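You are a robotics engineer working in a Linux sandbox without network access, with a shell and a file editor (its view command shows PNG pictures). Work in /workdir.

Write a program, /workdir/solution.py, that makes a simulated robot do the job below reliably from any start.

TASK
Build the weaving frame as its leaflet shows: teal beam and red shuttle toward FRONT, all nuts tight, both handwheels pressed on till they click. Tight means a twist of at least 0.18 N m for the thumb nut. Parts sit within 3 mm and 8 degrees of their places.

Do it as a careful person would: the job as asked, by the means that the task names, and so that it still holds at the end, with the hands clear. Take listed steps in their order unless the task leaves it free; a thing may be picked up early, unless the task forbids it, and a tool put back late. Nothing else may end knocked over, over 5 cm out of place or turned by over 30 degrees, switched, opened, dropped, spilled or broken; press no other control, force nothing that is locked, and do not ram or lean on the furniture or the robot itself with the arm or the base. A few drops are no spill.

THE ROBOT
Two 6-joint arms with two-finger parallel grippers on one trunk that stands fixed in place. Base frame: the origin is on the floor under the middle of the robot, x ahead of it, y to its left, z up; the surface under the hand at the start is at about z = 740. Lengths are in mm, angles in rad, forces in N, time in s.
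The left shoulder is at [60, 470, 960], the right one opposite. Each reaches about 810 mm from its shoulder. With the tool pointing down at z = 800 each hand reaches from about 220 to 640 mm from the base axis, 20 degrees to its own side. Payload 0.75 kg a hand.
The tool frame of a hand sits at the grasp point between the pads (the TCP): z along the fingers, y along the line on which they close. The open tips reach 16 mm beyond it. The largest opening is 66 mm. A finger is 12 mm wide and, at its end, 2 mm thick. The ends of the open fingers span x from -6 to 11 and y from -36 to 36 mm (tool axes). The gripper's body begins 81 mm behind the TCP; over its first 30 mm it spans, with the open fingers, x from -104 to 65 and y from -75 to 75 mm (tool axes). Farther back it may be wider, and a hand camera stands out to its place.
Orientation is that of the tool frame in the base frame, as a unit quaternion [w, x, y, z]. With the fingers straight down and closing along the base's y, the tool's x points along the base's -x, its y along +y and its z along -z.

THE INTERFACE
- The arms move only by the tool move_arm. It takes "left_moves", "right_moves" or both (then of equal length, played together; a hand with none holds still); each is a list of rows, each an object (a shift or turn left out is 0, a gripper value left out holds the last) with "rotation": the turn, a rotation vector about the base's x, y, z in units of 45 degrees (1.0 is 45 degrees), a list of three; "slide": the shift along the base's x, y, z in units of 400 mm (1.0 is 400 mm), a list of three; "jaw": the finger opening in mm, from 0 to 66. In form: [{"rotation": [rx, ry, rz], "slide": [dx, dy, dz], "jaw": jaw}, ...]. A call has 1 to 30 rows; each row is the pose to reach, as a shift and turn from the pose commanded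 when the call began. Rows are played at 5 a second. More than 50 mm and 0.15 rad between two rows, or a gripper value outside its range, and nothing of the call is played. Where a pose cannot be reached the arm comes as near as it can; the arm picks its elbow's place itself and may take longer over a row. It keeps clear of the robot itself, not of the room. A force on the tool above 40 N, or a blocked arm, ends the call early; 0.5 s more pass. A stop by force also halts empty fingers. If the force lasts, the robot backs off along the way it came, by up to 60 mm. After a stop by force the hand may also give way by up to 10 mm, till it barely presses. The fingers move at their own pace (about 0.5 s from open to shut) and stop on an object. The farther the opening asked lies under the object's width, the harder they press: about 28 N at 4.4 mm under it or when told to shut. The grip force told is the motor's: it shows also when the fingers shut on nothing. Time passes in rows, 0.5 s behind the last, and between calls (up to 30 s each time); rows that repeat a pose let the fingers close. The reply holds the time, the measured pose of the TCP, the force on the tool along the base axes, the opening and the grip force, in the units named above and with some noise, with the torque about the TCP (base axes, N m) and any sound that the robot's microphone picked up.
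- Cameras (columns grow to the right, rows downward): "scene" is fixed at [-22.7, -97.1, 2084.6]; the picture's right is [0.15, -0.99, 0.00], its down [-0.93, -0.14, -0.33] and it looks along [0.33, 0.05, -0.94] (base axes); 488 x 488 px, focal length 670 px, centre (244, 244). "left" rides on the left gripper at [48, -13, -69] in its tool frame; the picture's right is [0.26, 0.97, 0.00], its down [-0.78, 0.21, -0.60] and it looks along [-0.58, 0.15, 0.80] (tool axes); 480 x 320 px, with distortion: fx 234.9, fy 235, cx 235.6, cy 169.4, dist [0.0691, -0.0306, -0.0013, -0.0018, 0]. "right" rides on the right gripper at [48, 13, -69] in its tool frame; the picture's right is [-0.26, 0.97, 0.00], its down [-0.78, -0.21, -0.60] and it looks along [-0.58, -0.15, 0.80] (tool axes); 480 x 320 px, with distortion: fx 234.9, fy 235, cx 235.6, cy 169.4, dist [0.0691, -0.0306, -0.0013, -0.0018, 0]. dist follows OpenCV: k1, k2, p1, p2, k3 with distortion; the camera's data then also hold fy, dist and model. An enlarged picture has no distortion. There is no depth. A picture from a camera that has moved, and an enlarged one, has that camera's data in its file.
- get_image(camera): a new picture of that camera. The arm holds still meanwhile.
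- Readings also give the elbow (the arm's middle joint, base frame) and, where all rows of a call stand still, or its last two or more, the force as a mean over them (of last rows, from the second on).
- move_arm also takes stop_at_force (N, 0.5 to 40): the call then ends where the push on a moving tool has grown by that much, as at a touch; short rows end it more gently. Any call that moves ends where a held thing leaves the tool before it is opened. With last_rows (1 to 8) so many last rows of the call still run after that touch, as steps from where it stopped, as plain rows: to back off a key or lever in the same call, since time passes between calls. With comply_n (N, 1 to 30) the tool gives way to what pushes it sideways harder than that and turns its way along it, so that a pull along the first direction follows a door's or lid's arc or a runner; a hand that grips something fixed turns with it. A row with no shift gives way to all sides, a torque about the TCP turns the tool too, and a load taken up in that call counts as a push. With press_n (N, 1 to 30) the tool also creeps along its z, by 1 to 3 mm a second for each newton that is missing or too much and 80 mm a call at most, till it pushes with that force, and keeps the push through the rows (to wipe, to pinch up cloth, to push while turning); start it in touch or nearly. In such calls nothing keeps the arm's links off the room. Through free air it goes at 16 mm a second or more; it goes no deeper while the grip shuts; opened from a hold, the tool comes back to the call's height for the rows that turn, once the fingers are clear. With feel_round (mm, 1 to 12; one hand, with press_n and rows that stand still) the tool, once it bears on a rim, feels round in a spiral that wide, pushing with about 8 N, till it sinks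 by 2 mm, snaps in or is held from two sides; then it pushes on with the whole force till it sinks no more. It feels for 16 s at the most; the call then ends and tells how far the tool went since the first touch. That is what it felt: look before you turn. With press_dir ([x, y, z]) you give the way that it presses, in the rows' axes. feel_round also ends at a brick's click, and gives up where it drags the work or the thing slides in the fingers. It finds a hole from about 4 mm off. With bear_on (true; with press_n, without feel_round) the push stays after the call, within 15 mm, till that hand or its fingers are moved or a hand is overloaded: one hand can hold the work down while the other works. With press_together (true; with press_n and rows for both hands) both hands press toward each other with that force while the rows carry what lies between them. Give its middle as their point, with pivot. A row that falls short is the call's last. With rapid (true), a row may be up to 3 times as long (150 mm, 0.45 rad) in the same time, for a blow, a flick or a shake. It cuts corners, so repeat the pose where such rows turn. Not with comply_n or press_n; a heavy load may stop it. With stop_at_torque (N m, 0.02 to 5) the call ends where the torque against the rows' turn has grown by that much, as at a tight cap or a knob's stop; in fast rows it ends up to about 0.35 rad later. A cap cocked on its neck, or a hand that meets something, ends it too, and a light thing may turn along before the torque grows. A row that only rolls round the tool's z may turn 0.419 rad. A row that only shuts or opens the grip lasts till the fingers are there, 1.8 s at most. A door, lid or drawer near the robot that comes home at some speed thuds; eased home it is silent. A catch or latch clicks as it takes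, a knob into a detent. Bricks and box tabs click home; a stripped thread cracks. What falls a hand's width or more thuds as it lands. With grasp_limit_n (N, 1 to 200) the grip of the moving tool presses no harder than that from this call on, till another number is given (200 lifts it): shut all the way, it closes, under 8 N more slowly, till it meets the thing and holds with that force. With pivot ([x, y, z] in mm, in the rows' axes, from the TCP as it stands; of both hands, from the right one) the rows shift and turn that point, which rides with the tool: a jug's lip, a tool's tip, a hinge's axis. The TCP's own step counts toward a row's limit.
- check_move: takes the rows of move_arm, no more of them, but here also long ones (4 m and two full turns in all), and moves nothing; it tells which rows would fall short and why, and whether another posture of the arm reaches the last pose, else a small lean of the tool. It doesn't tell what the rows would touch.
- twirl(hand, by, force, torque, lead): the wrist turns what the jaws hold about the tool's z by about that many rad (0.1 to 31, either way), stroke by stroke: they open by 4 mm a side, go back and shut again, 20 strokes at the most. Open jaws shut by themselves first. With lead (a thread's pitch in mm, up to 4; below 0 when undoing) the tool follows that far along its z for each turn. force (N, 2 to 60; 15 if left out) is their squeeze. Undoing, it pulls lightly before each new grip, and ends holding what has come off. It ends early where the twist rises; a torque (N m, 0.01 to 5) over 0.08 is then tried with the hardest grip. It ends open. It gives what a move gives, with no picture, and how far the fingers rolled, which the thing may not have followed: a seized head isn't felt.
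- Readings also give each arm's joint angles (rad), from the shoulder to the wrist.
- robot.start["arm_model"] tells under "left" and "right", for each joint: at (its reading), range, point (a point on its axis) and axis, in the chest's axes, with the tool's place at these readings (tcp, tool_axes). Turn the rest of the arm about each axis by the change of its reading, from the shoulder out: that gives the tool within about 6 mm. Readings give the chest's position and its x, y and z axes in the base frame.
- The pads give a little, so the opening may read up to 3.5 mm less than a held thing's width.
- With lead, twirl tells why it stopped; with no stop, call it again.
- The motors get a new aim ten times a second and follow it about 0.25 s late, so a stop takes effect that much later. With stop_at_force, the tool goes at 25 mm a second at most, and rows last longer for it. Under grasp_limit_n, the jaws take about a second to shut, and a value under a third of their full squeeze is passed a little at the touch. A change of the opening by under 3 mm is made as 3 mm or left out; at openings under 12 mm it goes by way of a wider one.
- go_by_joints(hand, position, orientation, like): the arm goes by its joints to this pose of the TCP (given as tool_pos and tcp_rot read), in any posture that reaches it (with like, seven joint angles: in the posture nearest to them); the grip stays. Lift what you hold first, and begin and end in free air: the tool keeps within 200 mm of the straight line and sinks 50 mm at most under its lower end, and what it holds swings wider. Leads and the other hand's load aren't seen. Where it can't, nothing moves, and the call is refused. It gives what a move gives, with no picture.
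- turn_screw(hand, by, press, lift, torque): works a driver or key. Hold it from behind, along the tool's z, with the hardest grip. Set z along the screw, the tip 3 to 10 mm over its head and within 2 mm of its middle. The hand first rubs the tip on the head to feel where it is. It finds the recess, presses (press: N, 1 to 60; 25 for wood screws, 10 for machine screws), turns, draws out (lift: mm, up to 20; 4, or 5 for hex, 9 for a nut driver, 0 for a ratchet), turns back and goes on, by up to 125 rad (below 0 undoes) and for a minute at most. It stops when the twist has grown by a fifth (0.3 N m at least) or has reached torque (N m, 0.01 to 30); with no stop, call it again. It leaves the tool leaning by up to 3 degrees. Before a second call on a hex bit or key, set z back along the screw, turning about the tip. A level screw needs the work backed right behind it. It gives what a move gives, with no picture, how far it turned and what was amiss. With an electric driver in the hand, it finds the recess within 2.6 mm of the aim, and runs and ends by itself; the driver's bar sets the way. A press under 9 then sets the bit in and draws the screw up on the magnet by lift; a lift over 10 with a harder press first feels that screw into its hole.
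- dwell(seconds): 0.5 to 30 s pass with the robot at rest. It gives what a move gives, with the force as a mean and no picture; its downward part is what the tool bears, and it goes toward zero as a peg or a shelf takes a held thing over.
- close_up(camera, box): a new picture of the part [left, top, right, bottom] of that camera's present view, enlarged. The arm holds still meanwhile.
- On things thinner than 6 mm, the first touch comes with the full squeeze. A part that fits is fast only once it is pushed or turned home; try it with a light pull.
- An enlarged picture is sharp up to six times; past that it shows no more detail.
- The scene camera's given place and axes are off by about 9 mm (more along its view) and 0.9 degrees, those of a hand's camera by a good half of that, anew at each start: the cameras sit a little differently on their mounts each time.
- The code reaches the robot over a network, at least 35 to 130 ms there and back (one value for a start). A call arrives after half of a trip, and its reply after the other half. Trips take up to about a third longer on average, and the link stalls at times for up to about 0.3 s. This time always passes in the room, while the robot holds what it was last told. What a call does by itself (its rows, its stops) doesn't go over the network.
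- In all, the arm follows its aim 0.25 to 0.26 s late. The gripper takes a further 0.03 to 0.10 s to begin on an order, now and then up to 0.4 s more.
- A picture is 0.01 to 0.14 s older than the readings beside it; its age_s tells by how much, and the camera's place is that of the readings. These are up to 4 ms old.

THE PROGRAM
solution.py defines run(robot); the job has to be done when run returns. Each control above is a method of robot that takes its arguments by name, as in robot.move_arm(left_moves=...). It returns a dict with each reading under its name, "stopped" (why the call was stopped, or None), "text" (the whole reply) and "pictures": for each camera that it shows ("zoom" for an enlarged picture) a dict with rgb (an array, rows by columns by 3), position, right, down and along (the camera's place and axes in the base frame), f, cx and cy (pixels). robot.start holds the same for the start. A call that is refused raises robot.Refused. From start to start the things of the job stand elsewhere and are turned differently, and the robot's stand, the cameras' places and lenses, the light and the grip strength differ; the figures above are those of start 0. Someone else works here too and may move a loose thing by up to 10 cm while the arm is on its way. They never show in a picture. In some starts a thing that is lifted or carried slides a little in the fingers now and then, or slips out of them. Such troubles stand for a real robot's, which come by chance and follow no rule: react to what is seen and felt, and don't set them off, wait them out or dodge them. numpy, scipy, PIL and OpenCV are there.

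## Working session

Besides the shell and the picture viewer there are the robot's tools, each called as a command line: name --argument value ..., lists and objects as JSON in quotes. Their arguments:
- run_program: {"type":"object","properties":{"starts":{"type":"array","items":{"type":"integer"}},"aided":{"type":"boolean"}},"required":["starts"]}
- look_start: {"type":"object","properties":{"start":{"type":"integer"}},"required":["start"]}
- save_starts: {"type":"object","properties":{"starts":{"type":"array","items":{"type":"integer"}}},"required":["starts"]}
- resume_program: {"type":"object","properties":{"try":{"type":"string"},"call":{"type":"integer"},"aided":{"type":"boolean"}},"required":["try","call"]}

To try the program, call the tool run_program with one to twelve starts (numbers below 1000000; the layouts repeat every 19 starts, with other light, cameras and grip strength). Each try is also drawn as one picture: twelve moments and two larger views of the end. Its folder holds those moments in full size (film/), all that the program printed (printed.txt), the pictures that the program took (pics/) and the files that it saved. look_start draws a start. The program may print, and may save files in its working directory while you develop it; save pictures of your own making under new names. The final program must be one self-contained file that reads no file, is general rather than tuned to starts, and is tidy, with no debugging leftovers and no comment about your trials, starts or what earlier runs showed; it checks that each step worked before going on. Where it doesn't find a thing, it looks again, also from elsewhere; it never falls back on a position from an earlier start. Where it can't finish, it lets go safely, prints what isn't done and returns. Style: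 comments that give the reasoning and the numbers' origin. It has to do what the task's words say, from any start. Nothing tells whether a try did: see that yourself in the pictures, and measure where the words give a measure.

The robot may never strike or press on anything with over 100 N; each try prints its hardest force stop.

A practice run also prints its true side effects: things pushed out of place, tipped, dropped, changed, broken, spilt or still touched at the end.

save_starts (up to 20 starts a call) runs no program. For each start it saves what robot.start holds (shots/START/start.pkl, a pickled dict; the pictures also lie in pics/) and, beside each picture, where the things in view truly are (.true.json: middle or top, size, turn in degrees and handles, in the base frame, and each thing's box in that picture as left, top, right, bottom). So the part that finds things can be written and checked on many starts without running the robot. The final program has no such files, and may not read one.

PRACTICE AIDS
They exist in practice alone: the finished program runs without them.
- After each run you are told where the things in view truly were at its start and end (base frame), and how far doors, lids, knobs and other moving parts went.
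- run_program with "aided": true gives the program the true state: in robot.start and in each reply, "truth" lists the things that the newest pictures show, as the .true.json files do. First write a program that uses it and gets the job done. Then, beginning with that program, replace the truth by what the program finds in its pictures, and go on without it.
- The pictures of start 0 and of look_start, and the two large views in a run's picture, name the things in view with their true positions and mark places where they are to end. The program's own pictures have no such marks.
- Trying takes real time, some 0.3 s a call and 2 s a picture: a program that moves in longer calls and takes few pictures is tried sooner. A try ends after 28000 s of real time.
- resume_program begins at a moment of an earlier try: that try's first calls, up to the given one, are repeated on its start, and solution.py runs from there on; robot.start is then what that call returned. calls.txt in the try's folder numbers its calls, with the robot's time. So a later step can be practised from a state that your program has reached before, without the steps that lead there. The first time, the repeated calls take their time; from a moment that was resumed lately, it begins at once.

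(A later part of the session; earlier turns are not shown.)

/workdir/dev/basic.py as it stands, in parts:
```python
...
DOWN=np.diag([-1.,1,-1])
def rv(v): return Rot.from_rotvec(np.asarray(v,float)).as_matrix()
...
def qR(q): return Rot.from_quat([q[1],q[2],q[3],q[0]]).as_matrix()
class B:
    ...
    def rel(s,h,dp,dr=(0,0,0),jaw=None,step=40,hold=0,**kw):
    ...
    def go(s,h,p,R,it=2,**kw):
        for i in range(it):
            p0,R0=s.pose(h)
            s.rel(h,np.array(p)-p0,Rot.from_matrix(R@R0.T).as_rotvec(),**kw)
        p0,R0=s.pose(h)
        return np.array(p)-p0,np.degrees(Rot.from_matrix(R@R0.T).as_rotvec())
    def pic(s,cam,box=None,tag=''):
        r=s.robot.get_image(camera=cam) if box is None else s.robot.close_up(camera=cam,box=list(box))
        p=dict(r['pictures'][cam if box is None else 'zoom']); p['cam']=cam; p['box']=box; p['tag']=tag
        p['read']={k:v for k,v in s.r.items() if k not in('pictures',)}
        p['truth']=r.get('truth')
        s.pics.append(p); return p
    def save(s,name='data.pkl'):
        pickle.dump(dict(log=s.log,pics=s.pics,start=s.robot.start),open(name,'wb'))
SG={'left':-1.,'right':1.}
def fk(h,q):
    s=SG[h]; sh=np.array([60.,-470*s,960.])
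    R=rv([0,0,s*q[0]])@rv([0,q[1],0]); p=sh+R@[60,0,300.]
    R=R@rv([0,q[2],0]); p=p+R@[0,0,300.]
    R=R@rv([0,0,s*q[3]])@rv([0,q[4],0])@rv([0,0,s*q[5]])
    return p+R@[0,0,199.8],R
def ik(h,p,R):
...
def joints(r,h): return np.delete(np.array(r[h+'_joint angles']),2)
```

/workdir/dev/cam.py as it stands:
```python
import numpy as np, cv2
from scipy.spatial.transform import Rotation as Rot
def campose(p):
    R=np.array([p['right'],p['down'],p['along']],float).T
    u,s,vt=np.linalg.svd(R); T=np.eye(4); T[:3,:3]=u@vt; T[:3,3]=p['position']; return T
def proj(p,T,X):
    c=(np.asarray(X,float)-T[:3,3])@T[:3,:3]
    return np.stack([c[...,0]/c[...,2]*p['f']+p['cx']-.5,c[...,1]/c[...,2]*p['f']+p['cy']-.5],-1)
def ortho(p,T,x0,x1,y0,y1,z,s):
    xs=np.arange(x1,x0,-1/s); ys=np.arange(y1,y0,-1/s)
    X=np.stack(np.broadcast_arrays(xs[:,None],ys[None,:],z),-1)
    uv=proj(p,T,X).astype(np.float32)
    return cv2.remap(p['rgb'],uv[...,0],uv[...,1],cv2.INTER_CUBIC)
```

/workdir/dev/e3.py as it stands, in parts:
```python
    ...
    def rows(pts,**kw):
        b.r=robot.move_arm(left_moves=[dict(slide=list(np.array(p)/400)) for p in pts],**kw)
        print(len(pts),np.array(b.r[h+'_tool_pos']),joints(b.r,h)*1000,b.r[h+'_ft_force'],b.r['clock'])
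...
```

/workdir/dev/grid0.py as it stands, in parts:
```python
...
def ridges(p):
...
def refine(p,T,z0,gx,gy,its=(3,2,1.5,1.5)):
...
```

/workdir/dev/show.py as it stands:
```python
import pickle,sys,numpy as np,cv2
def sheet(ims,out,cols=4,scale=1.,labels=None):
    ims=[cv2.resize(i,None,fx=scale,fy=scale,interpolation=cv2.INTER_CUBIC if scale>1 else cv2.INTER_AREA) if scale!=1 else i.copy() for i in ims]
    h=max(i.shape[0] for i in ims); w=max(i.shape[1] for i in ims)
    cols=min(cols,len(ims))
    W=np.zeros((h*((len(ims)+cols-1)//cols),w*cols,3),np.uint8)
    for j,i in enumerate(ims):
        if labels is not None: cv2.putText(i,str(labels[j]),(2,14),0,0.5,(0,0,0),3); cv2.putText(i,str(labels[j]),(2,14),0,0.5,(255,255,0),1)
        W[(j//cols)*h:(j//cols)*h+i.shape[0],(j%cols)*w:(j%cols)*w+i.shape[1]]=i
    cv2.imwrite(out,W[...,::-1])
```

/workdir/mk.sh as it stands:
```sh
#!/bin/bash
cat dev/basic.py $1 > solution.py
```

```bash
cd /workdir; cat >> dev/grid0.py <<'EOF'
def coarse(p,T,z0,gx,gy):
    m,lam,ang,coh,lap=ridges(p)
    sel=m&(lam>np.percentile(lam[m],75))
    v,u=np.nonzero(sel)
    ray=np.stack([(u+.5-p['cx'])/p['f'],(v+.5-p['cy'])/p['f'],np.ones(len(u))],1)
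    n=np.cross(ray,np.stack([-np.sin(ang[sel]),np.cos(ang[sel]),0*u],1))@T[:3,:3].T
    fam=(np.abs(n[:,1])<np.abs(n[:,0])).astype(int)   # axis along which the line runs
    w=np.minimum(lam[sel],np.percentile(lam[sel],92)); W=ray@T[:3,:3].T
    dirs=[];q=[]
    for k in (0,1):
        r=W[(fam==k)&(W[:,2]<-.4)]; ww=w[(fam==k)&(W[:,2]<-.4)]; a,b,c=r[:,k],r[:,1-k],-r[:,2]
        best=np.zeros(2)
        for span,step,binw in ((.14,.01,.006),(.012,.002,.003)):
            g=np.arange(-span,span+1e-9,step); S=np.zeros((len(g),len(g)))
            for i,s in enumerate(best[0]+g):
                th=np.arctan2((b-s*a)[None],c[None]-(best[1]+g)[:,None]*a[None])
                nb=int(3.2/binw); idx=((th+1.6)/binw).astype(int)+nb*np.arange(len(g))[:,None]
                h=np.bincount(idx.ravel(),np.tile(ww,len(g)),nb*len(g)).reshape(len(g),nb).astype(np.float32)
                h=cv2.GaussianBlur(h,(3,1),0)-cv2.blur(h,(int(.06/binw)|1,1)); S[i]=(h*h).sum(1)
            i,j=np.unravel_index(S.argmax(),S.shape); best=best+[g[i],g[j]]
            if span>.1: q.append(S.max()/np.median(S))
        d=np.zeros(3); d[k]=1; d[1-k]=best[0]; d[2]=-best[1]; dirs.append(d/np.linalg.norm(d))
    q.append(np.degrees(dirs[0]@dirs[1]))
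    U,_,Vt=np.linalg.svd(np.array([dirs[0],dirs[1],np.cross(*dirs)])); R=U@Vt@T[:3,:3]
    W=ray@R.T; ok=W[:,2]<-.4; xy=W[ok,:2]/-W[ok,2:]; k=fam[ok]; wl=lam[sel][ok]
    h0=T[2,3]-z0; hs=h0+np.arange(-25,25,.25)
    Z=[np.exp(2j*np.pi*hs[:,None]*xy[k!=a,a]/10)@wl[k!=a] for a in (0,1)]
    i=np.argmax(abs(Z[0])+abs(Z[1])); h=hs[i]; out=np.eye(4); out[:3,:3]=R; out[2,3]=z0+h
    for a,g in ((0,gx),(1,gy)):
        ph=np.angle(Z[a][i])/2/np.pi*10; c=h*xy[k!=a,a]-ph; ww=wl[k!=a]
        near=np.abs(c-np.round(c/10)*10)<2.5; idx=np.round(c/10).astype(int)%5
        sc=np.array([ (ww[near&(idx==j)]**2).sum()/(1+(near&(idx==j)).sum()) for j in range(5)]); j=np.argmax(sc)
        pos=g-(ph+10*j); out[a,3]=pos+np.round((T[a,3]-pos)/50)*50; q+= [abs(Z[a][i])/ww.sum(),np.sort(sc)[-1]/np.sort(sc)[-2]]
    return out,q
EOF
python3 - <<'EOF'
import sys,time; sys.path.insert(0,'dev')
from show import *; from grid0 import *
np.set_printoptions(precision=2,suppress=True,linewidth=200)
d=pickle.load(open('dev/geo0.pkl','rb')); P=d['pics']
res={}
for i,p in enumerate(P):
    if p['box']==[0,0,480,320] and p['tag']!='finger':
        t=time.time(); T0=campose(p); T,q=coarse(p,T0,749,641,321); T2,s=refine(p,T,749,641,321)
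        print(i,p['cam'][0],T2[:3,3]-T0[:3,3],np.degrees(Rot.from_matrix(T2[:3,:3]@T0[:3,:3].T).as_rotvec()),'|',round(np.linalg.norm(T2[:3,3]-T[:3,3]),1),np.array(q).round(1),s['n'],s['inl'],round(s['med'],2),round(time.time()-t,2))
        res[i]=(T2,s)
pickle.dump(res,open('dev/geo0_T.pkl','wb'))
EOF
```

```text
0 l [ 1.89  2.6  -1.3 ] [ 0.11 -0.67 -0.35] | 0.4 [ 7.6 18.2  0.   0.8  5.4  0.8  4.4] 603 517 0.14 0.19
3 l [ 1.22  2.64 -1.42] [ 0.06 -0.87 -0.37] | 2.4 [ 4.1 11.  -0.1  0.8  4.8  0.8  3.9] 429 376 0.18 0.15
6 l [ 1.87  1.91 -1.16] [ 0.27 -0.76 -0.09] | 1.5 [3.5 4.9 0.  0.8 4.  0.8 3. ] 245 234 0.14 0.1
9 l [ 1.01  2.3  -1.24] [ 0.46 -0.74 -0.25] | 0.1 [7.2 3.9 0.  0.9 5.4 0.9 5.3] 216 184 0.13 0.11
12 l [ 1.78  1.42 -0.95] [-0.23 -0.4  -0.32] | 1.3 [ 6.9  3.3 -0.   0.8  5.6  0.8  5.9] 269 234 0.16 0.12
15 l [ 14.34  -3.15 -17.64] [ 0.05  5.35 -0.44] | 3.9 [16.2  2.   0.9  0.4  2.5  0.6  2.7] 428 138 0.41 0.14
18 l [  1.93 -19.84  -0.72] [-0.26  0.06 -0.27] | 2.4 [10.2  1.8 -0.1  0.8  4.7  0.8  1.2] 395 289 0.2 0.11
21 l [ 2.89  1.3  -0.41] [-0.49 -0.45 -0.24] | 5.1 [1.6 4.5 0.7 0.7 6.  0.7 3.6] 403 282 0.17 0.11
24 l [ 2.48  2.67 -0.21] [-0.17 -0.72 -0.09] | 1.7 [ 2.3 14.9  0.1  0.8  4.9  0.8  3.9] 460 393 0.13 0.13
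41 l [ 2.62  2.85 -0.73] [-0.02 -0.68 -0.18] | 2.1 [ 3.9 25.1  0.1  0.7  4.6  0.7  2.9] 795 678 0.13 0.14
42 l [ 1.01  3.19 -0.88] [ 0.63 -0.54 -0.15] | 1.2 [ 3.2  6.8 -0.1  0.8  3.4  0.7  2.8] 393 344 0.13 0.09
43 l [ 0.66  0.92 -1.44] [ 0.89  0.56 -0.35] | 7.2 [4.6 9.8 0.5 0.8 5.4 0.8 5.1] 276 247 0.13 0.1
44 l [-0.55  2.75 -1.74] [ 0.89 -0.51 -0.34] | 7.0 [20.5  1.6 -0.1  0.8  5.   0.8  7.4] 239 231 0.17 0.1
45 l [ 2.43  3.05 -0.3 ] [-0.09 -0.62 -0.49] | 1.1 [9.7 8.3 0.1 0.8 4.9 0.8 5.6] 449 350 0.12 0.1
46 r [ 8.87 -8.   -6.1 ] [-2.31 -0.37  0.64] | 1.8 [ 4.8 16.4 -0.3  0.7  4.7  0.8  5.1] 500 407 0.15 0.13
63 r [ 9.25 -8.31 -4.78] [-2.05  0.3   1.53] | 0.5 [ 4.4 11.6  0.   0.8  5.   0.8  5.9] 630 494 0.16 0.19
66 r [12.03  4.31 -3.07] [-2.53  0.8   1.52] | 1.9 [ 3.9  6.7 -0.3  0.8  4.3  0.7  3.5] 563 443 0.13 0.13
69 r [10.7   6.41 -2.59] [-1.74  1.58  2.27] | 4.3 [ 3.6  5.6 -0.6  0.8  4.3  0.7  2.3] 601 298 0.15 0.11
72 r [ 9.36 -8.79 -3.87] [-2.    0.54  1.45] | 0.7 [ 2.7 10.3 -0.2  0.8  4.7  0.8  2.8] 408 313 0.16 0.13
75 r [-1.79 -7.05 -3.34] [-2.71 -0.73  1.15] | 13.0 [ 2.5  6.5 -1.4  0.5  4.9  0.7  3.6] 191 158 0.12 0.06
78 r [ 8.87 -8.05 -4.62] [-1.85  0.75  1.45] | 2.3 [2.3 7.8 0.  0.8 4.7 0.8 4.6] 410 352 0.17 0.14
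81 r [ 8.03 -6.81 -4.07] [-1.95  0.82  1.21] | 4.3 [ 2.1  6.4 -0.3  0.7  4.3  0.8  5.2] 264 217 0.19 0.1
84 r [ 7.99 -5.82 -3.95] [-1.98  1.08  0.73] | 8.1 [1.9 4.5 0.9 0.7 4.6 0.8 5.4] 192 151 0.18 0.09
87 r [10.72  5.41 -2.94] [-2.29  1.36  1.29] | 0.4 [5.9 5.3 0.1 0.8 4.3 0.7 1.8] 770 565 0.18 0.15
90 r [10.65  6.76 -2.51] [-2.37  1.64  0.93] | 0.5 [4.7 3.2 0.1 0.6 2.7 0.6 2.5] 514 383 0.15 0.11
93 r [ 7.98 -7.28 -4.32] [-2.22  0.4   1.04] | 1.3 [ 6.9  5.8 -0.1  0.7  4.5  0.8  3.3] 423 377 0.13 0.12
96 r [-5.17 -4.46 -6.26] [-2.69 -0.19  1.22] | 1.5 [5.8 2.9 0.  0.7 4.1 0.8 2.5] 288 246 0.16 0.1
99 r [-2.59 -5.85 -6.98] [-2.47  0.26  0.82] | 1.7 [ 6.5  2.3 -0.1  0.6  2.2  0.8  2.4] 303 258 0.17 0.09
102 r [ 9.87 -8.1  -5.44] [-2.25  0.03  0.9 ] | 14.6 [ 7.7 15.6 -0.3  0.5  4.6  0.7  5.7] 775 649 0.14 0.14
103 r [12.51 -9.04 -2.55] [-2.19 -0.1   1.22] | 0.9 [ 2.   9.  -0.2  0.8  4.8  0.8  2.7] 346 292 0.14 0.1
```

```bash
cd /workdir; python3 - <<'EOF'
import sys,time; sys.path.insert(0,'dev')
from show import *; from grid0 import *; from basic import *
from scipy.optimize import least_squares
np.set_printoptions(precision=2,suppress=True,linewidth=220)
d=pickle.load(open('dev/geo0.pkl','rb')); P=d['pics']; res=pickle.load(open('dev/geo0_T.pkl','rb'))
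good=[i for i in res if i not in (15,18)]
x=np.concatenate([res[i][1]['x'] for i in good]); dd=np.concatenate([res[i][1]['d'] for i in good]); r=np.concatenate([res[i][1]['res'] for i in good]); y1=np.concatenate([res[i][1]['y1'] for i in good])
for a,g in((0,641),(1,321)):
    k=np.round((g-x[:,a])/10).astype(int); s=dd[:,a]==1
    print([(j,round(np.median(r[s&(k==j)]),2).item(),int(100*np.median(y1[s&(k==j)]))) for j in range(71) if (s&(k==j)).sum()>10])
def H(p,R): T=np.eye(4); T[:3,:3]=R; T[:3,3]=p; return T
for h in SG:
    idx=[i for i in good if P[i]['cam']==h]
    Xs=[np.linalg.inv(H(np.array(P[i]['read'][h+'_tool_pos']),qR(P[i]['read'][h+'_tcp_rot'])))@campose(P[i]) for i in idx]
    X=H(np.mean([x[:3,3] for x in Xs],0),Rot.from_matrix([x[:3,:3] for x in Xs]).mean().as_matrix()); print(X[:3,3],X[:3,:3].T.ravel().round(4).tolist())
    qs=[]
    for i in idx:
        T=campose(P[i])@np.linalg.inv(X); qs.append(ik(h,T[:3,3],T[:3,:3]))
    def model(z,q):
        g=np.array([0,z[18]*np.sin(q[1]+.2)+z[19]*np.sin(q[1]+q[2]),z[20]*np.sin(q[1]+q[2]),0,z[21]*np.sin(q[1]+q[2]+q[4]),0])
        return H(z[12:15],rv(z[15:18]/1000))@H(*fk(h,q+(z[:6]+g)/1000))@X@H(z[6:9],rv(z[9:12]/1000))
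    def f(z,pr):
        o=[]
        for i,q in zip(idx,qs):
            M=model(z,q); T=res[i][0]; o+=list(T[:3,3]-M[:3,3])+list(Rot.from_matrix(T[:3,:3]@M[:3,:3].T).as_rotvec()*200)
        return np.r_[o,z/pr*.3]
    for name,pr in (('nograv',np.r_[[30]*6,[4]*3,[6]*3,[2]*3,[1]*3,[.01]*4]),('grav',np.r_[[30]*6,[4]*3,[6]*3,[2]*3,[1]*3,[20]*4])):
        s=least_squares(f,np.zeros(22),args=(pr,)); print(h,name,s.x); o=s.fun[:-22].reshape(-1,6); print(o.std(0))
    print(o)
EOF
```

```text
[(0, 0.02, 6), (1, -0.01, 1), (2, 0.03, 2), (3, 0.03, 2), (4, -0.35, 2), (5, 0.08, 7), (6, -0.31, 2), (7, 0.12, 2), (8, -0.33, 2), (9, -0.31, 3), (10, 0.06, 7), (11, 0.08, 2), (12, -0.27, 2), (13, -0.25, 2), (14, -0.24, 2), (15, 0.1, 9), (16, 0.09, 3), (17, -0.33, 2), (18, 0.12, 2), (19, -0.2, 3), (20, 0.24, 9), (21, 0.25, 2), (22, 0.28, 2), (23, 0.32, 3), (24, -0.04, 3), (25, -0.05, 10), (26, -0.04, 3), (27, -0.04, 3), (28, 0.32, 3), (29, -0.05, 3), (30, -0.04, 10), (31, 0.33, 2), (32, 0.35, 3)]
[(0, -0.02, 16), (1, 0.13, 3), (2, 0.27, 1), (3, -0.25, 2), (4, -0.09, 4), (5, 0.06, 13), (6, 0.2, 2), (7, -0.34, 1), (8, -0.16, 4), (9, -0.03, 4), (10, 0.11, 9), (11, 0.27, 1), (12, -0.32, 2), (13, -0.09, 4), (14, 0.03, 4), (15, 0.21, 6), (16, -0.32, 1), (17, -0.14, 3), (18, -0.01, 5), (19, 0.1, 3), (20, 0.29, 3), (21, -0.18, 2), (22, -0.05, 4), (23, 0.13, 4), (24, 0.3, 2), (25, -0.22, 3), (26, -0.1, 5), (30, -0.14, 7), (31, -0.04, 4), (32, 0.16, 3), (33, 0.27, 2), (34, -0.31, 1), (35, -0.09, 9), (36, 0.04, 5), (37, 0.21, 3), (38, 0.22, 1), (39, -0.19, 1), (40, -0.04, 11), (41, 0.11, 3), (42, 0.28, 2), (43, -0.32, 0), (44, -0.16, 3), (45, -0.0, 14), (46, 0.11, 2), (47, 0.18, 1), (48, -0.25, 1), (49, -0.06, 3), (50, 0.06, 12), (51, 0.18, 2), (52, -0.22, 2), (53, -0.22, 3), (54, -0.04, 6), (55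, 0.1, 10), (56, 0.37, 1), (57, -0.28, 2), (58, -0.14, 3), (59, 0.0, 4), (60, 0.15, 6), (61, -0.39, 1), (62, -0.22, 3), (63, -0.06, 5), (64, 0.07, 2), (65, 0.22, 3), (66, -0.23, 2), (67, -0.11, 4), (68, 0.03, 4), (69, 0.16, 2), (70, -0.33, 2)]
[ 47.47 -13.1  -69.25] [0.2563, 0.9666, -0.0004, -0.7753, 0.2053, -0.5973, -0.5772, 0.1534, 0.8021]
left nograv [  2.58  -3.43   6.27  -7.87  -3.22   0.77   0.72  -0.77   2.43 -10.17  -4.63  -3.59  -0.79  -0.11   3.2   -1.16   3.17   0.09  -0.    -0.    -0.    -0.  ]
[0.37 0.23 0.26 0.34 0.35 0.18]
left grav [  2.91  10.65   2.39  -7.41  -6.28   1.09   0.74  -0.45   2.06 -10.04  -4.6   -3.59  -0.27   0.47   3.58  -0.74   2.75   0.04  -0.37 -13.37   6.12  -6.67]
[0.37 0.24 0.21 0.31 0.36 0.2 ]
[[ 0.26 -0.35 -0.1   0.07  0.06 -0.13]
 [-0.45 -0.01 -0.31 -0.06 -0.47 -0.36]
 [-0.06 -0.21 -0.2   0.58 -0.04  0.32]
 [-0.31  0.02  0.01  0.32 -0.14 -0.06]
 [-0.27 -0.15  0.22  0.22 -0.42 -0.19]
 [ 0.03 -0.22  0.06 -0.16  0.25  0.14]
 [ 0.19  0.47  0.22 -0.57  0.44  0.14]
 [ 0.4  -0.07  0.18 -0.2   0.45  0.09]
 [ 0.17  0.34  0.01 -0.42  0.06  0.24]
 [ 0.72 -0.18 -0.14  0.17  0.66 -0.2 ]
 [-0.69  0.23 -0.25  0.15 -0.46 -0.16]
 [-0.    0.13  0.38 -0.18  0.17  0.1 ]]
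[ 47.94  13.03 -69.36] [-0.2561, 0.9666, -0.0006, -0.7753, -0.2058, -0.5971, -0.5773, -0.1524, 0.8022]
right nograv [  8.98   1.64  -0.36 -33.54  30.23   1.57  -5.48   2.79   7.32   2.     6.02   5.32   6.64   0.45  -0.44  -1.9    0.06   0.8   -0.     0.     0.    -0.  ]
[0.44 0.22 0.18 0.21 0.31 0.12]
right grav [  9.12   6.81  -6.43 -33.63  28.23   1.84  -5.45   2.93   7.11   1.93   6.08   5.37   6.79   0.51  -0.09  -1.85   0.1    0.82  -0.93  -4.99   8.88  -0.82]
[0.41 0.23 0.18 0.21 0.31 0.11]
[[-0.05 -0.14 -0.43 -0.26  0.12 -0.05]
 [ 0.22  0.18 -0.05 -0.16  0.1   0.05]
 [-0.1  -0.07 -0.07 -0.24  0.   -0.11]
 [ 0.06 -0.27 -0.01  0.09  0.02  0.03]
 [ 0.24 -0.26  0.08  0.01 -0.07  0.02]
 [ 0.56 -0.05  0.04 -0.19  0.32 -0.29]
 [ 0.47 -0.2  -0.24  0.4   0.08  0.12]
 [-0.13  0.19  0.28  0.17 -0.21  0.04]
 [ 0.05 -0.03  0.35  0.31  0.32  0.12]
 [-0.48 -0.24 -0.08  0.24 -0.51 -0.12]
 [-0.03 -0.02  0.21  0.15 -0.14 -0.02]
 [-0.44  0.38 -0.04 -0.22 -0.13 -0.1 ]
 [-1.03  0.51 -0.1  -0.28 -0.83  0.21]
 [-0.18  0.16 -0.1  -0.03 -0.12 -0.07]
 [ 0.69  0.14  0.12 -0.03  0.46  0.03]
 [ 0.28 -0.26  0.03 -0.06  0.13  0.05]]
```

```bash
cd /workdir; cat > dev/e5.py <<'EOF'
def run(robot):
    np.set_printoptions(precision=1,suppress=True,linewidth=200)
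    b=B(robot)
    S=robot.start['pictures']['scene']
    def px(X):
        d=np.array(X)-S['position']; return np.array([d@S['right'],d@S['down']])/(d@S['along'])*S['f']+244
    b.go('right',[200,-420,1000],DOWN,it=1)
    h='left'; P=np.array([400,0,1050.])
    v=P-S['position']; v/=np.linalg.norm(v)
    z=np.array([.5,-1,0.]); z-=v*(z@v); z/=np.linalg.norm(z)
    for name,x in (('xview',v),('yview',np.cross(v,z)),('xview2',-v)):
        R=np.array([x,np.cross(z,x),z]).T
        print(name,b.go(h,P,R,it=2),joints(b.r,h))
        for j in (66,20,0):
            b.rel(h,[0,0,0],jaw=j,hold=2)
            for c,w in ((P-z*25,41),(P-z*90,90)):
                u=px(c); b.pic('scene',[u[0]-w,u[1]-w,u[0]+w,u[1]+w],name)
            if name=='yview': break
        if name=='yview': b.rel(h,[0,0,0],jaw=66,hold=2)
    b.save()
EOF
./mk.sh dev/e5.py
```

```text
(no output)
```

run_program --starts '[0]'

```text
start 0: the program ran to its end; ended at 23 s after 29 calls; force stops 0; side effects: none; picture: runs/007_start0/film.png
truly, at the start (base frame, mm): frame base middle [515.0, -30.0, 790.0], turned -90.0 degrees; frame side middle [520.0, 125.0, 771.0], turned -91.0 degrees; frame side middle [520.0, 187.0, 771.0], turned -89.0 degrees; teal cloth beam middle [507.0, -282.0, 771.0], turned 0.0 degrees; cream warp beam middle [573.0, -282.0, 771.0], turned 0.0 degrees; bearing cap middle [462.0, 250.0, 760.0], turned 6.0 degrees; bearing cap middle [563.0, 339.0, 754.0], turned 9.0 degrees; bearing cap middle [549.0, 87.0, 756.0], turned -85.0 degrees; bearing cap middle [611.0, 277.0, 760.0], turned 0.0 degrees; heddle middle [628.0, -275.0, 796.0], turned -90.0 degrees; shed stick middle [452.0, -275.0, 773.0], turned -90.0 degrees; red stick shuttle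 middle [405.0, -275.0, 773.0], turned -90.0 degrees; handwheel middle [346.0, -180.0, 772.0], turned -161.0 degrees; handwheel middle [346.0, -250.0, 772.0], turned -161.0 degrees; thumb nut middle [355.0, 240.0, 757.0], turned -90.0 degrees; thumb nut middle [355.0, 178.0, 757.0], turned -90.0 degrees
truly, at the end (base frame, mm): frame base middle [515.0, -30.0, 790.0], turned -90.0 degrees; frame side middle [520.0, 125.0, 771.0], turned -91.0 degrees; frame side middle [520.0, 187.0, 771.0], turned -89.0 degrees; teal cloth beam middle [507.0, -282.0, 771.0], turned 0.0 degrees; cream warp beam middle [573.0, -282.0, 771.0], turned 0.0 degrees; bearing cap middle [462.0, 250.0, 760.0], turned 6.0 degrees; bearing cap middle [563.0, 339.0, 754.0], turned 9.0 degrees; bearing cap middle [549.0, 87.0, 756.0], turned -85.0 degrees; bearing cap middle [611.0, 277.0, 760.0], turned 0.0 degrees; heddle middle [628.0, -275.0, 796.0], turned -90.0 degrees; shed stick middle [452.0, -275.0, 773.0], turned -90.0 degrees; red stick shuttle middle [405.0, -275.0, 773.0], turned -90.0 degrees; handwheel middle [346.0, -180.0, 772.0], turned -161.0 degrees; handwheel middle [346.0, -250.0, 772.0], turned -161.0 degrees; thumb nut middle [355.0, 240.0, 757.0], turned -90.0 degrees; thumb nut middle [355.0, 178.0, 757.0], turned -90.0 degrees
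xview (array([  6.2, -34.8,  16.1]), array([ -9.1, -22.3, -15. ])) [ 0.9  0.1  2.  -3.1  0.3  2.9]
yview (array([  6.2, -34.6,  20.1]), array([-52. ,  52.1,  -5.5])) [ 0.9  0.2  2.  -3.1  0.3  3. ]
xview2 (array([  6.5, -34.1,  22.1]), array([-86.4, 131.3,  11.3])) [ 0.9  0.2  2.  -3.1  0.3  3.1]
```

```bash
cd /workdir; d=$(ls -d runs/* | tail -1); cp $d/data.pkl dev/grip0.pkl; python3 - <<'EOF'
import sys; sys.path.insert(0,'dev')
from show import *; from cam import *; from basic import *
d=pickle.load(open('dev/grip0.pkl','rb')); P=d['pics']
def toolortho(p,ax,z0,z1,a0,a1,s,step):
    T=campose(p); t=np.array(p['read']['left_tool_pos']); R=qR(p['read']['left_tcp_rot'])
    zs=np.arange(z0,z1,1/s); As=np.arange(a0,a1,1/s)
    X=t+zs[:,None,None]*R[:,2]+As[None,:,None]*R[:,ax]
    uv=proj(p,T,X).astype(np.float32); m=cv2.remap(p['rgb'],uv[...,0],uv[...,1],cv2.INTER_CUBIC)
    m=(255*(m/255.)**.6).astype(np.uint8)
    for z in range(z0,z1,step): cv2.line(m,(0,int((z-z0)*s)),(m.shape[1],int((z-z0)*s)),(255,255,0),1); cv2.putText(m,str(z),(0,int((z-z0)*s)-2),0,.4,(255,0,0),1)
    for a in range(a0,a1,step): cv2.line(m,(int((a-a0)*s),0),(int((a-a0)*s),m.shape[0]),(255,255,0),1); cv2.putText(m,str(a),(int((a-a0)*s)+2,24),0,.4,(255,0,0),1)
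    return m
print([(p['tag'],p['read']['left_width']) for p in P])
ims=[toolortho(P[2],1,-90,40,-60,70,4.9,10),toolortho(P[6],0,-90,40,-60,70,4.9,10),toolortho(P[10],1,-90,40,-60,70,4.9,10),toolortho(P[1],1,-220,40,-120,140,2.45,20),toolortho(P[7],0,-220,40,-120,140,2.45,20),toolortho(P[11],1,-220,40,-120,140,2.45,20)]
sheet(ims,'pics/a.png',3,1)
EOF
```

```text
[('xview', 66.1), ('xview', 66.1), ('xview', 20.6), ('xview', 20.6), ('xview', 0.0), ('xview', 0.0), ('yview', 66.1), ('yview', 66.1), ('xview2', 66.1), ('xview2', 66.1), ('xview2', 19.7), ('xview2', 19.7), ('xview2', 0.0), ('xview2', 0.0)]
```

View /workdir/pics/a.png

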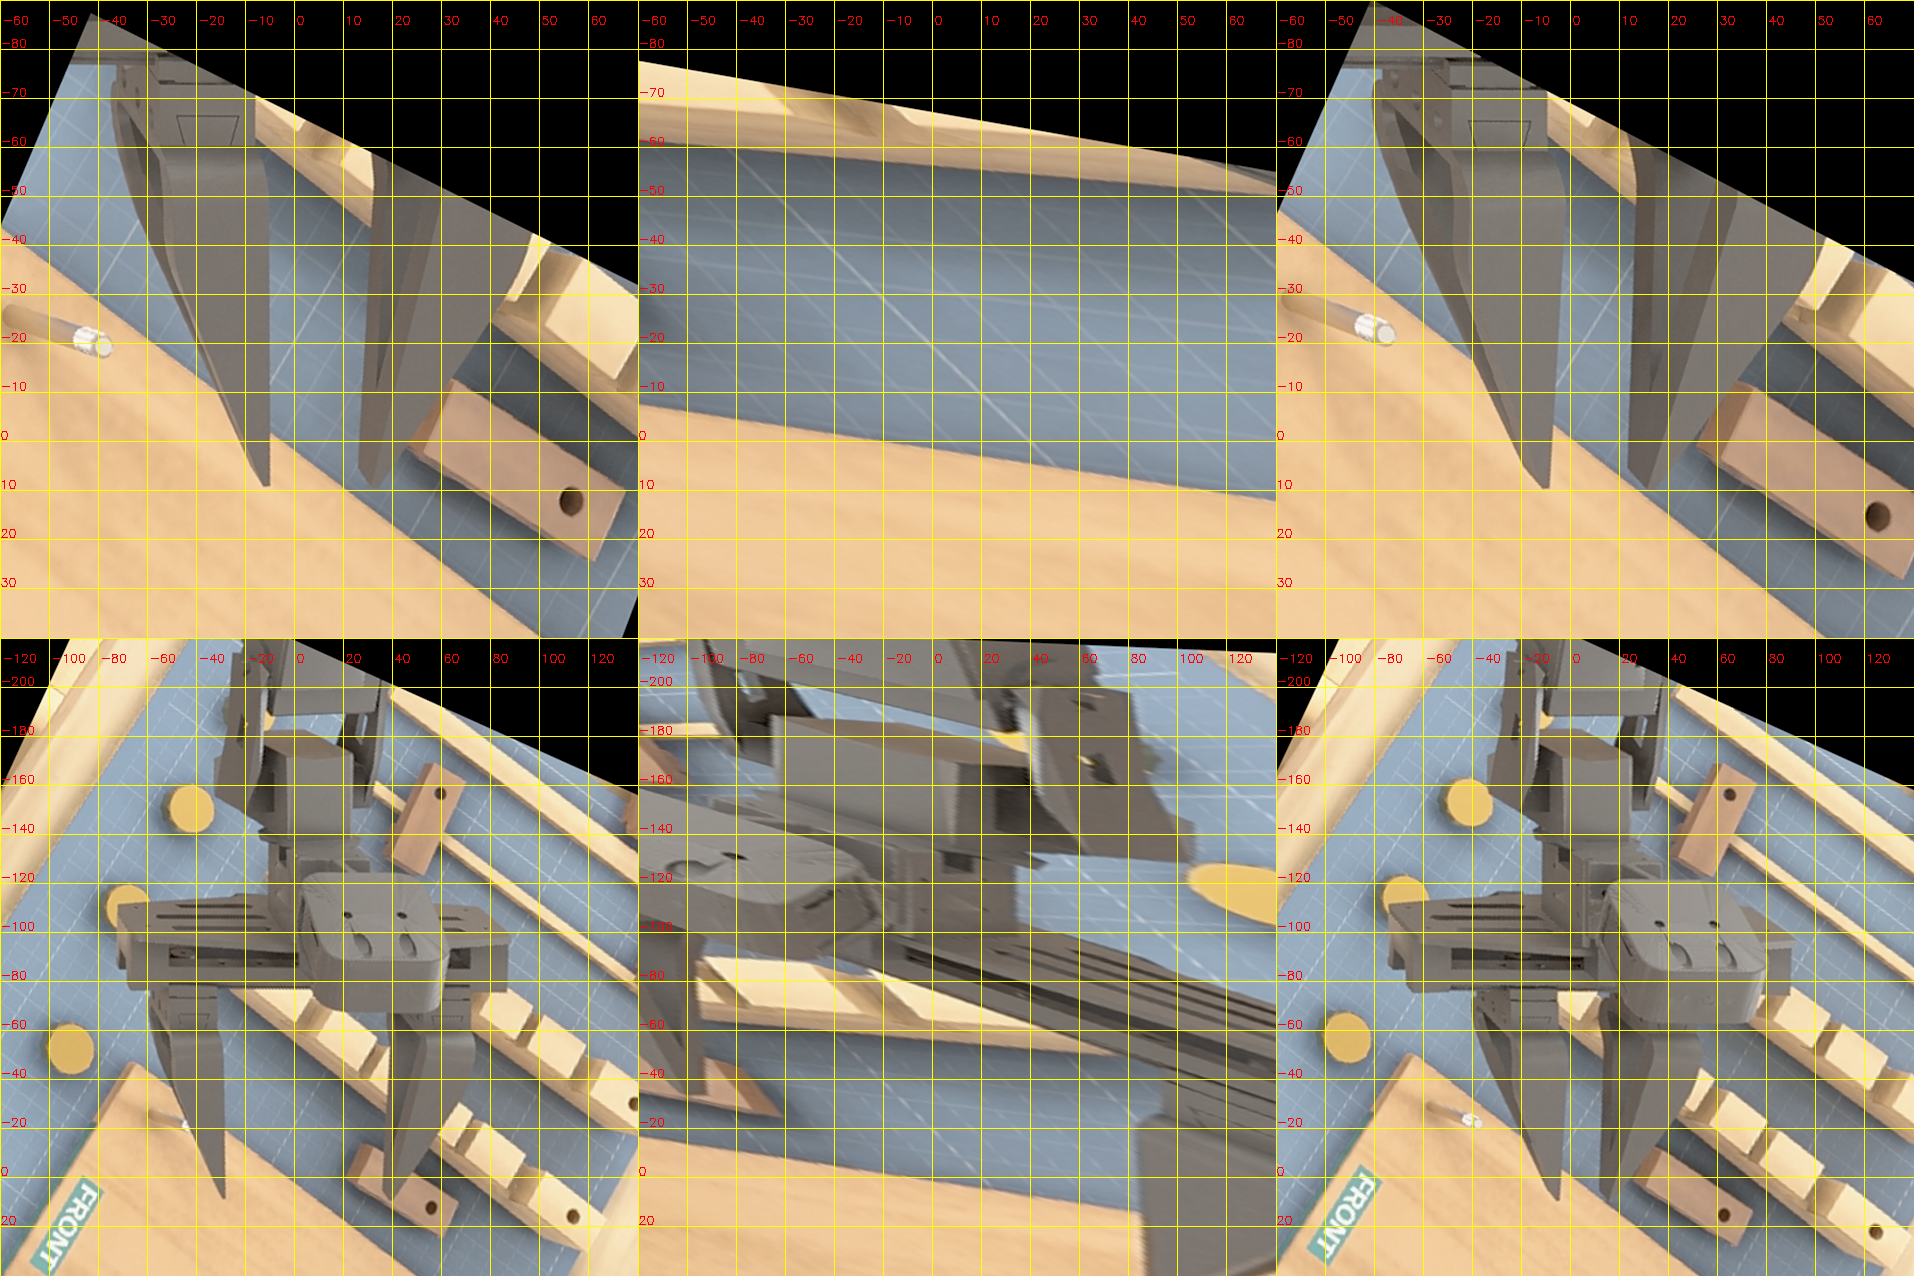

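```bash
cd /workdir; cat >> dev/basic.py <<'EOF'
def jgo(b,h,q1,**kw):
    q0=joints(b.r,h); p0,R0=fk(h,q0); rows=[]
    n=int(np.ceil(max(np.abs(q1-q0).max()/.07,1)))
    for s in range(0,n,30):
        pa,Ra=fk(h,q0+(q1-q0)*s/n); rows=[]
        for i in range(s,min(n,s+30)):
            p,R=fk(h,q0+(q1-q0)*(i+1)/n); rows.append(dict(slide=list((p-pa)/400),rotation=list(Rot.from_matrix(R@Ra.T).as_rotvec()/(np.pi/4))))
        b.r=b.robot.move_arm(**{h+'_moves':rows},**kw)
EOF
cat > dev/e5.py <<'EOF'
def run(robot):
    np.set_printoptions(precision=2,suppress=True,linewidth=200)
    b=B(robot)
    S=robot.start['pictures']['scene']
    def px(X):
        d=np.array(X)-S['position']; return np.array([d@S['right'],d@S['down']])/(d@S['along'])*S['f']+244
    b.go('right',[200,-420,1000],DOWN,it=1)
    h='left'; q=np.array([.95,-.15,1.15,0,.5,0])
    P,R=fk(h,q); v=P-S['position']; v/=np.linalg.norm(v); z=R[:,2]; print(P,z@v)
    z=z-v*(z@v); z/=np.linalg.norm(z)
    for name,x in (('xview',v),('yview',np.cross(v,z)),('yview2',-np.cross(v,z))):
        R=np.array([x,np.cross(z,x),z]).T
        qq=ik(h,P,R); jgo(b,h,qq); print(name,qq,joints(b.r,h))
        for j in (20,66):
            b.rel(h,[0,0,0],jaw=j,hold=2)
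            for c,w in ((P-z*25,55),(P-z*90,120)):
                u=px(c); b.pic('scene',[u[0]-w,u[1]-w,u[0]+w,u[1]+w],name)
    b.save()
EOF
./mk.sh dev/e5.py
```

```text
(no output)
```

run_program --starts '[0]'

```text
start 0: the program crashed; ended at 9 s after 5 calls; force stops 0; side effects: none; picture: runs/008_start0/film.png
truly, at the start (base frame, mm): frame base middle [515.0, -30.0, 790.0], turned -90.0 degrees; frame side middle [520.0, 125.0, 771.0], turned -91.0 degrees; frame side middle [520.0, 187.0, 771.0], turned -89.0 degrees; teal cloth beam middle [507.0, -282.0, 771.0], turned 0.0 degrees; cream warp beam middle [573.0, -282.0, 771.0], turned 0.0 degrees; bearing cap middle [462.0, 250.0, 760.0], turned 6.0 degrees; bearing cap middle [563.0, 339.0, 754.0], turned 9.0 degrees; bearing cap middle [549.0, 87.0, 756.0], turned -85.0 degrees; bearing cap middle [611.0, 277.0, 760.0], turned 0.0 degrees; heddle middle [628.0, -275.0, 796.0], turned -90.0 degrees; shed stick middle [452.0, -275.0, 773.0], turned -90.0 degrees; red stick shuttle middle [405.0, -275.0, 773.0], turned -90.0 degrees; handwheel middle [346.0, -180.0, 772.0], turned -161.0 degrees; handwheel middle [346.0, -250.0, 772.0], turned -161.0 degrees; thumb nut middle [355.0, 240.0, 757.0], turned -90.0 degrees; thumb nut middle [355.0, 178.0, 757.0], turned -90.0 degrees
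truly, at the end (base frame, mm): frame base middle [515.0, -30.0, 790.0], turned -90.0 degrees; frame side middle [520.0, 125.0, 771.0], turned -91.0 degrees; frame side middle [520.0, 187.0, 771.0], turned -89.0 degrees; teal cloth beam middle [507.0, -282.0, 771.0], turned 0.0 degrees; cream warp beam middle [573.0, -282.0, 771.0], turned 0.0 degrees; bearing cap middle [462.0, 250.0, 760.0], turned 6.0 degrees; bearing cap middle [563.0, 339.0, 754.0], turned 9.0 degrees; bearing cap middle [549.0, 87.0, 756.0], turned -85.0 degrees; bearing cap middle [611.0, 277.0, 760.0], turned 0.0 degrees; heddle middle [628.0, -275.0, 796.0], turned -90.0 degrees; shed stick middle [452.0, -275.0, 773.0], turned -90.0 degrees; red stick shuttle middle [405.0, -275.0, 773.0], turned -90.0 degrees; handwheel middle [346.0, -180.0, 772.0], turned -161.0 degrees; handwheel middle [346.0, -250.0, 772.0], turned -161.0 degrees; thumb nut middle [355.0, 240.0, 757.0], turned -90.0 degrees; thumb nut middle [355.0, 178.0, 757.0], turned -90.0 degrees
[ 331.2    90.76 1441.82] 0.009838047555704305
xview [ 0.95 -0.15  1.16  0.02  0.48 -0.57] [ 0.93 -0.1   1.11  0.09  0.53 -0.63]
Traceback (most recent call last):
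  File "solution.py", line 78, in run
    u=px(c); b.pic('scene',[u[0]-w,u[1]-w,u[0]+w,u[1]+w],name)
             ~~~~~^^^^^^^^^^^^^^^^^^^^^^^^^^^^^^^^^^^^^^^^^^^^
  File "solution.py", line 30, in pic
    r=s.robot.get_image(camera=cam) if box is None else s.robot.close_up(camera=cam,box=list(box))
                                                        ~~~~~~~~~~~~~~~~^^^^^^^^^^^^^^^^^^^^^^^^^^
Refused: -72.88839994703159 is not a number from 0 to 488
```

```bash
cd /workdir; d=$(ls -d runs/* | tail -1); cp $d/data.pkl dev/grip0.pkl; python3 - <<'EOF'
import sys; sys.path.insert(0,'dev')
from show import *; from cam import *; from basic import *
d=pickle.load(open('dev/grip0.pkl','rb')); P=d['pics']
def toolortho(p,ax,z0,z1,a0,a1,s,step):
    T=campose(p); t=np.array(p['read']['left_tool_pos']); R=qR(p['read']['left_tcp_rot'])
    zs=np.arange(z0,z1,1/s); As=np.arange(a0,a1,1/s)
    X=t+zs[:,None,None]*R[:,2]+As[None,:,None]*R[:,ax]
    uv=proj(p,T,X).astype(np.float32); m=cv2.remap(p['rgb'],uv[...,0],uv[...,1],cv2.INTER_CUBIC)
    m=(255*(m/255.)**.6).astype(np.uint8)
    for z in range(z0,z1,step): cv2.line(m,(0,int((z-z0)*s)),(m.shape[1],int((z-z0)*s)),(255,255,0),1); cv2.putText(m,str(z),(0,int((z-z0)*s)-2),0,.4,(255,0,0),1)
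    for a in range(a0,a1,step): cv2.line(m,(int((a-a0)*s),0),(int((a-a0)*s),m.shape[0]),(255,255,0),1); cv2.putText(m,str(a),(int((a-a0)*s)+2,24),0,.4,(255,0,0),1)
    return m
ims=[toolortho(P[0],1,-90,40,-60,70,4.9,10),toolortho(P[4],0,-90,40,-60,70,4.9,10),toolortho(P[8],0,-90,40,-60,70,4.9,10),toolortho(P[3],1,-220,40,-120,140,2.45,20),toolortho(P[5],0,-220,40,-140,120,2.45,20),toolortho(P[9],0,-220,40,-140,120,2.45,20)]
sheet(ims,'pics/a.png',3,1)
EOF
```

```text
cp: cannot stat 'runs/008_start0/data.pkl': No such file or directory
```

View /workdir/pics/a.png

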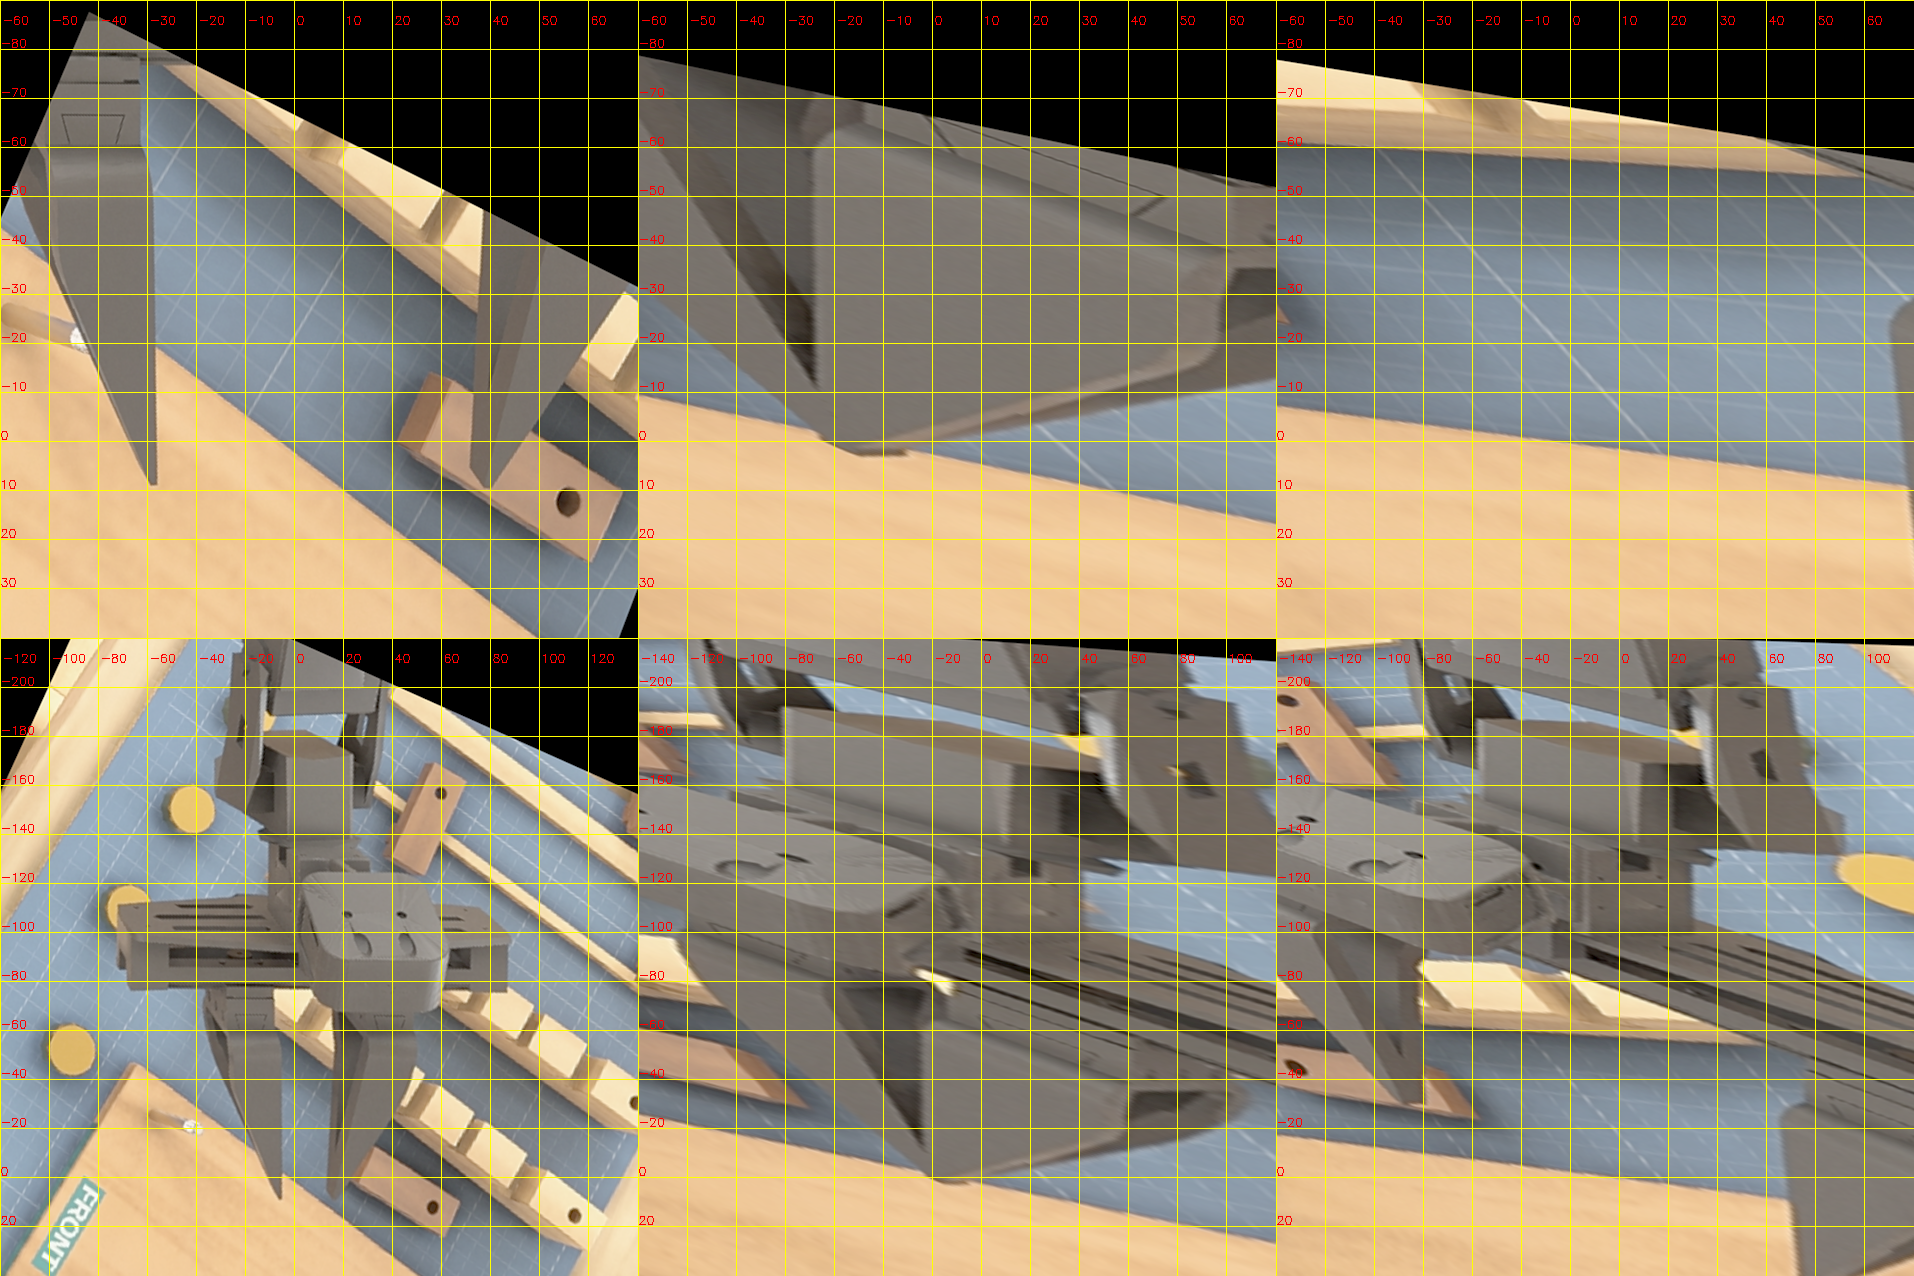

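```bash
cd /workdir; python3 - <<'EOF'
s=open('dev/e5.py').read()
s=s.replace("q=np.array([.95,-.15,1.15,0,.5,0])","q=np.array([.95,.15,1.9,0,-.6,0])")
s=s.replace("qq=ik(h,P,R); jgo","qq=ik(h,P,R); wrap=lambda a:(a+np.pi)%(2*np.pi)-np.pi; qq=np.r_[qq[:3],wrap(qq[3]+np.pi),-qq[4],wrap(qq[5]+np.pi)]; jgo")
s=s.replace("[u[0]-w,u[1]-w,u[0]+w,u[1]+w]","np.clip([u[0]-w,u[1]-w,u[0]+w,u[1]+w],0,488)").replace(",55)",",48)").replace(",120)",",105)")
open('dev/e5.py','w').write(s)
EOF
./mk.sh dev/e5.py
cat > dev/v5.py <<'EOF'
import sys; sys.path.insert(0,'dev')
from show import *; from cam import *; from basic import *
d=pickle.load(open('dev/grip0.pkl','rb')); P=d['pics']
def toolortho(p,ax,z0,z1,a0,a1,s,step):
    T=campose(p); t=np.array(p['read']['left_tool_pos']); R=qR(p['read']['left_tcp_rot'])
    zs=np.arange(z0,z1,1/s); As=np.arange(a0,a1,1/s)
    X=t+zs[:,None,None]*R[:,2]+As[None,:,None]*R[:,ax]
    uv=proj(p,T,X).astype(np.float32); m=cv2.remap(p['rgb'],uv[...,0],uv[...,1],cv2.INTER_CUBIC)
    m=(255*(m/255.)**.6).astype(np.uint8)
    for z in range(z0,z1,step): cv2.line(m,(0,int((z-z0)*s)),(m.shape[1],int((z-z0)*s)),(255,255,0),1); cv2.putText(m,str(z),(0,int((z-z0)*s)-2),0,.4,(255,0,0),1)
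    for a in range(a0,a1,step): cv2.line(m,(int((a-a0)*s),0),(int((a-a0)*s),m.shape[0]),(255,255,0),1); cv2.putText(m,str(a),(int((a-a0)*s)+2,24),0,.4,(255,0,0),1)
    return m
ims=[toolortho(P[0],1,-90,40,-60,70,4.9,10),toolortho(P[4],0,-90,40,-60,70,4.9,10),toolortho(P[8],0,-90,40,-60,70,4.9,10),toolortho(P[3],1,-220,40,-120,140,2.45,20),toolortho(P[5],0,-220,40,-140,120,2.45,20),toolortho(P[9],0,-220,40,-140,120,2.45,20)]
sheet(ims,'pics/a.png',3,1)
EOF
```

```text
(no output)
```

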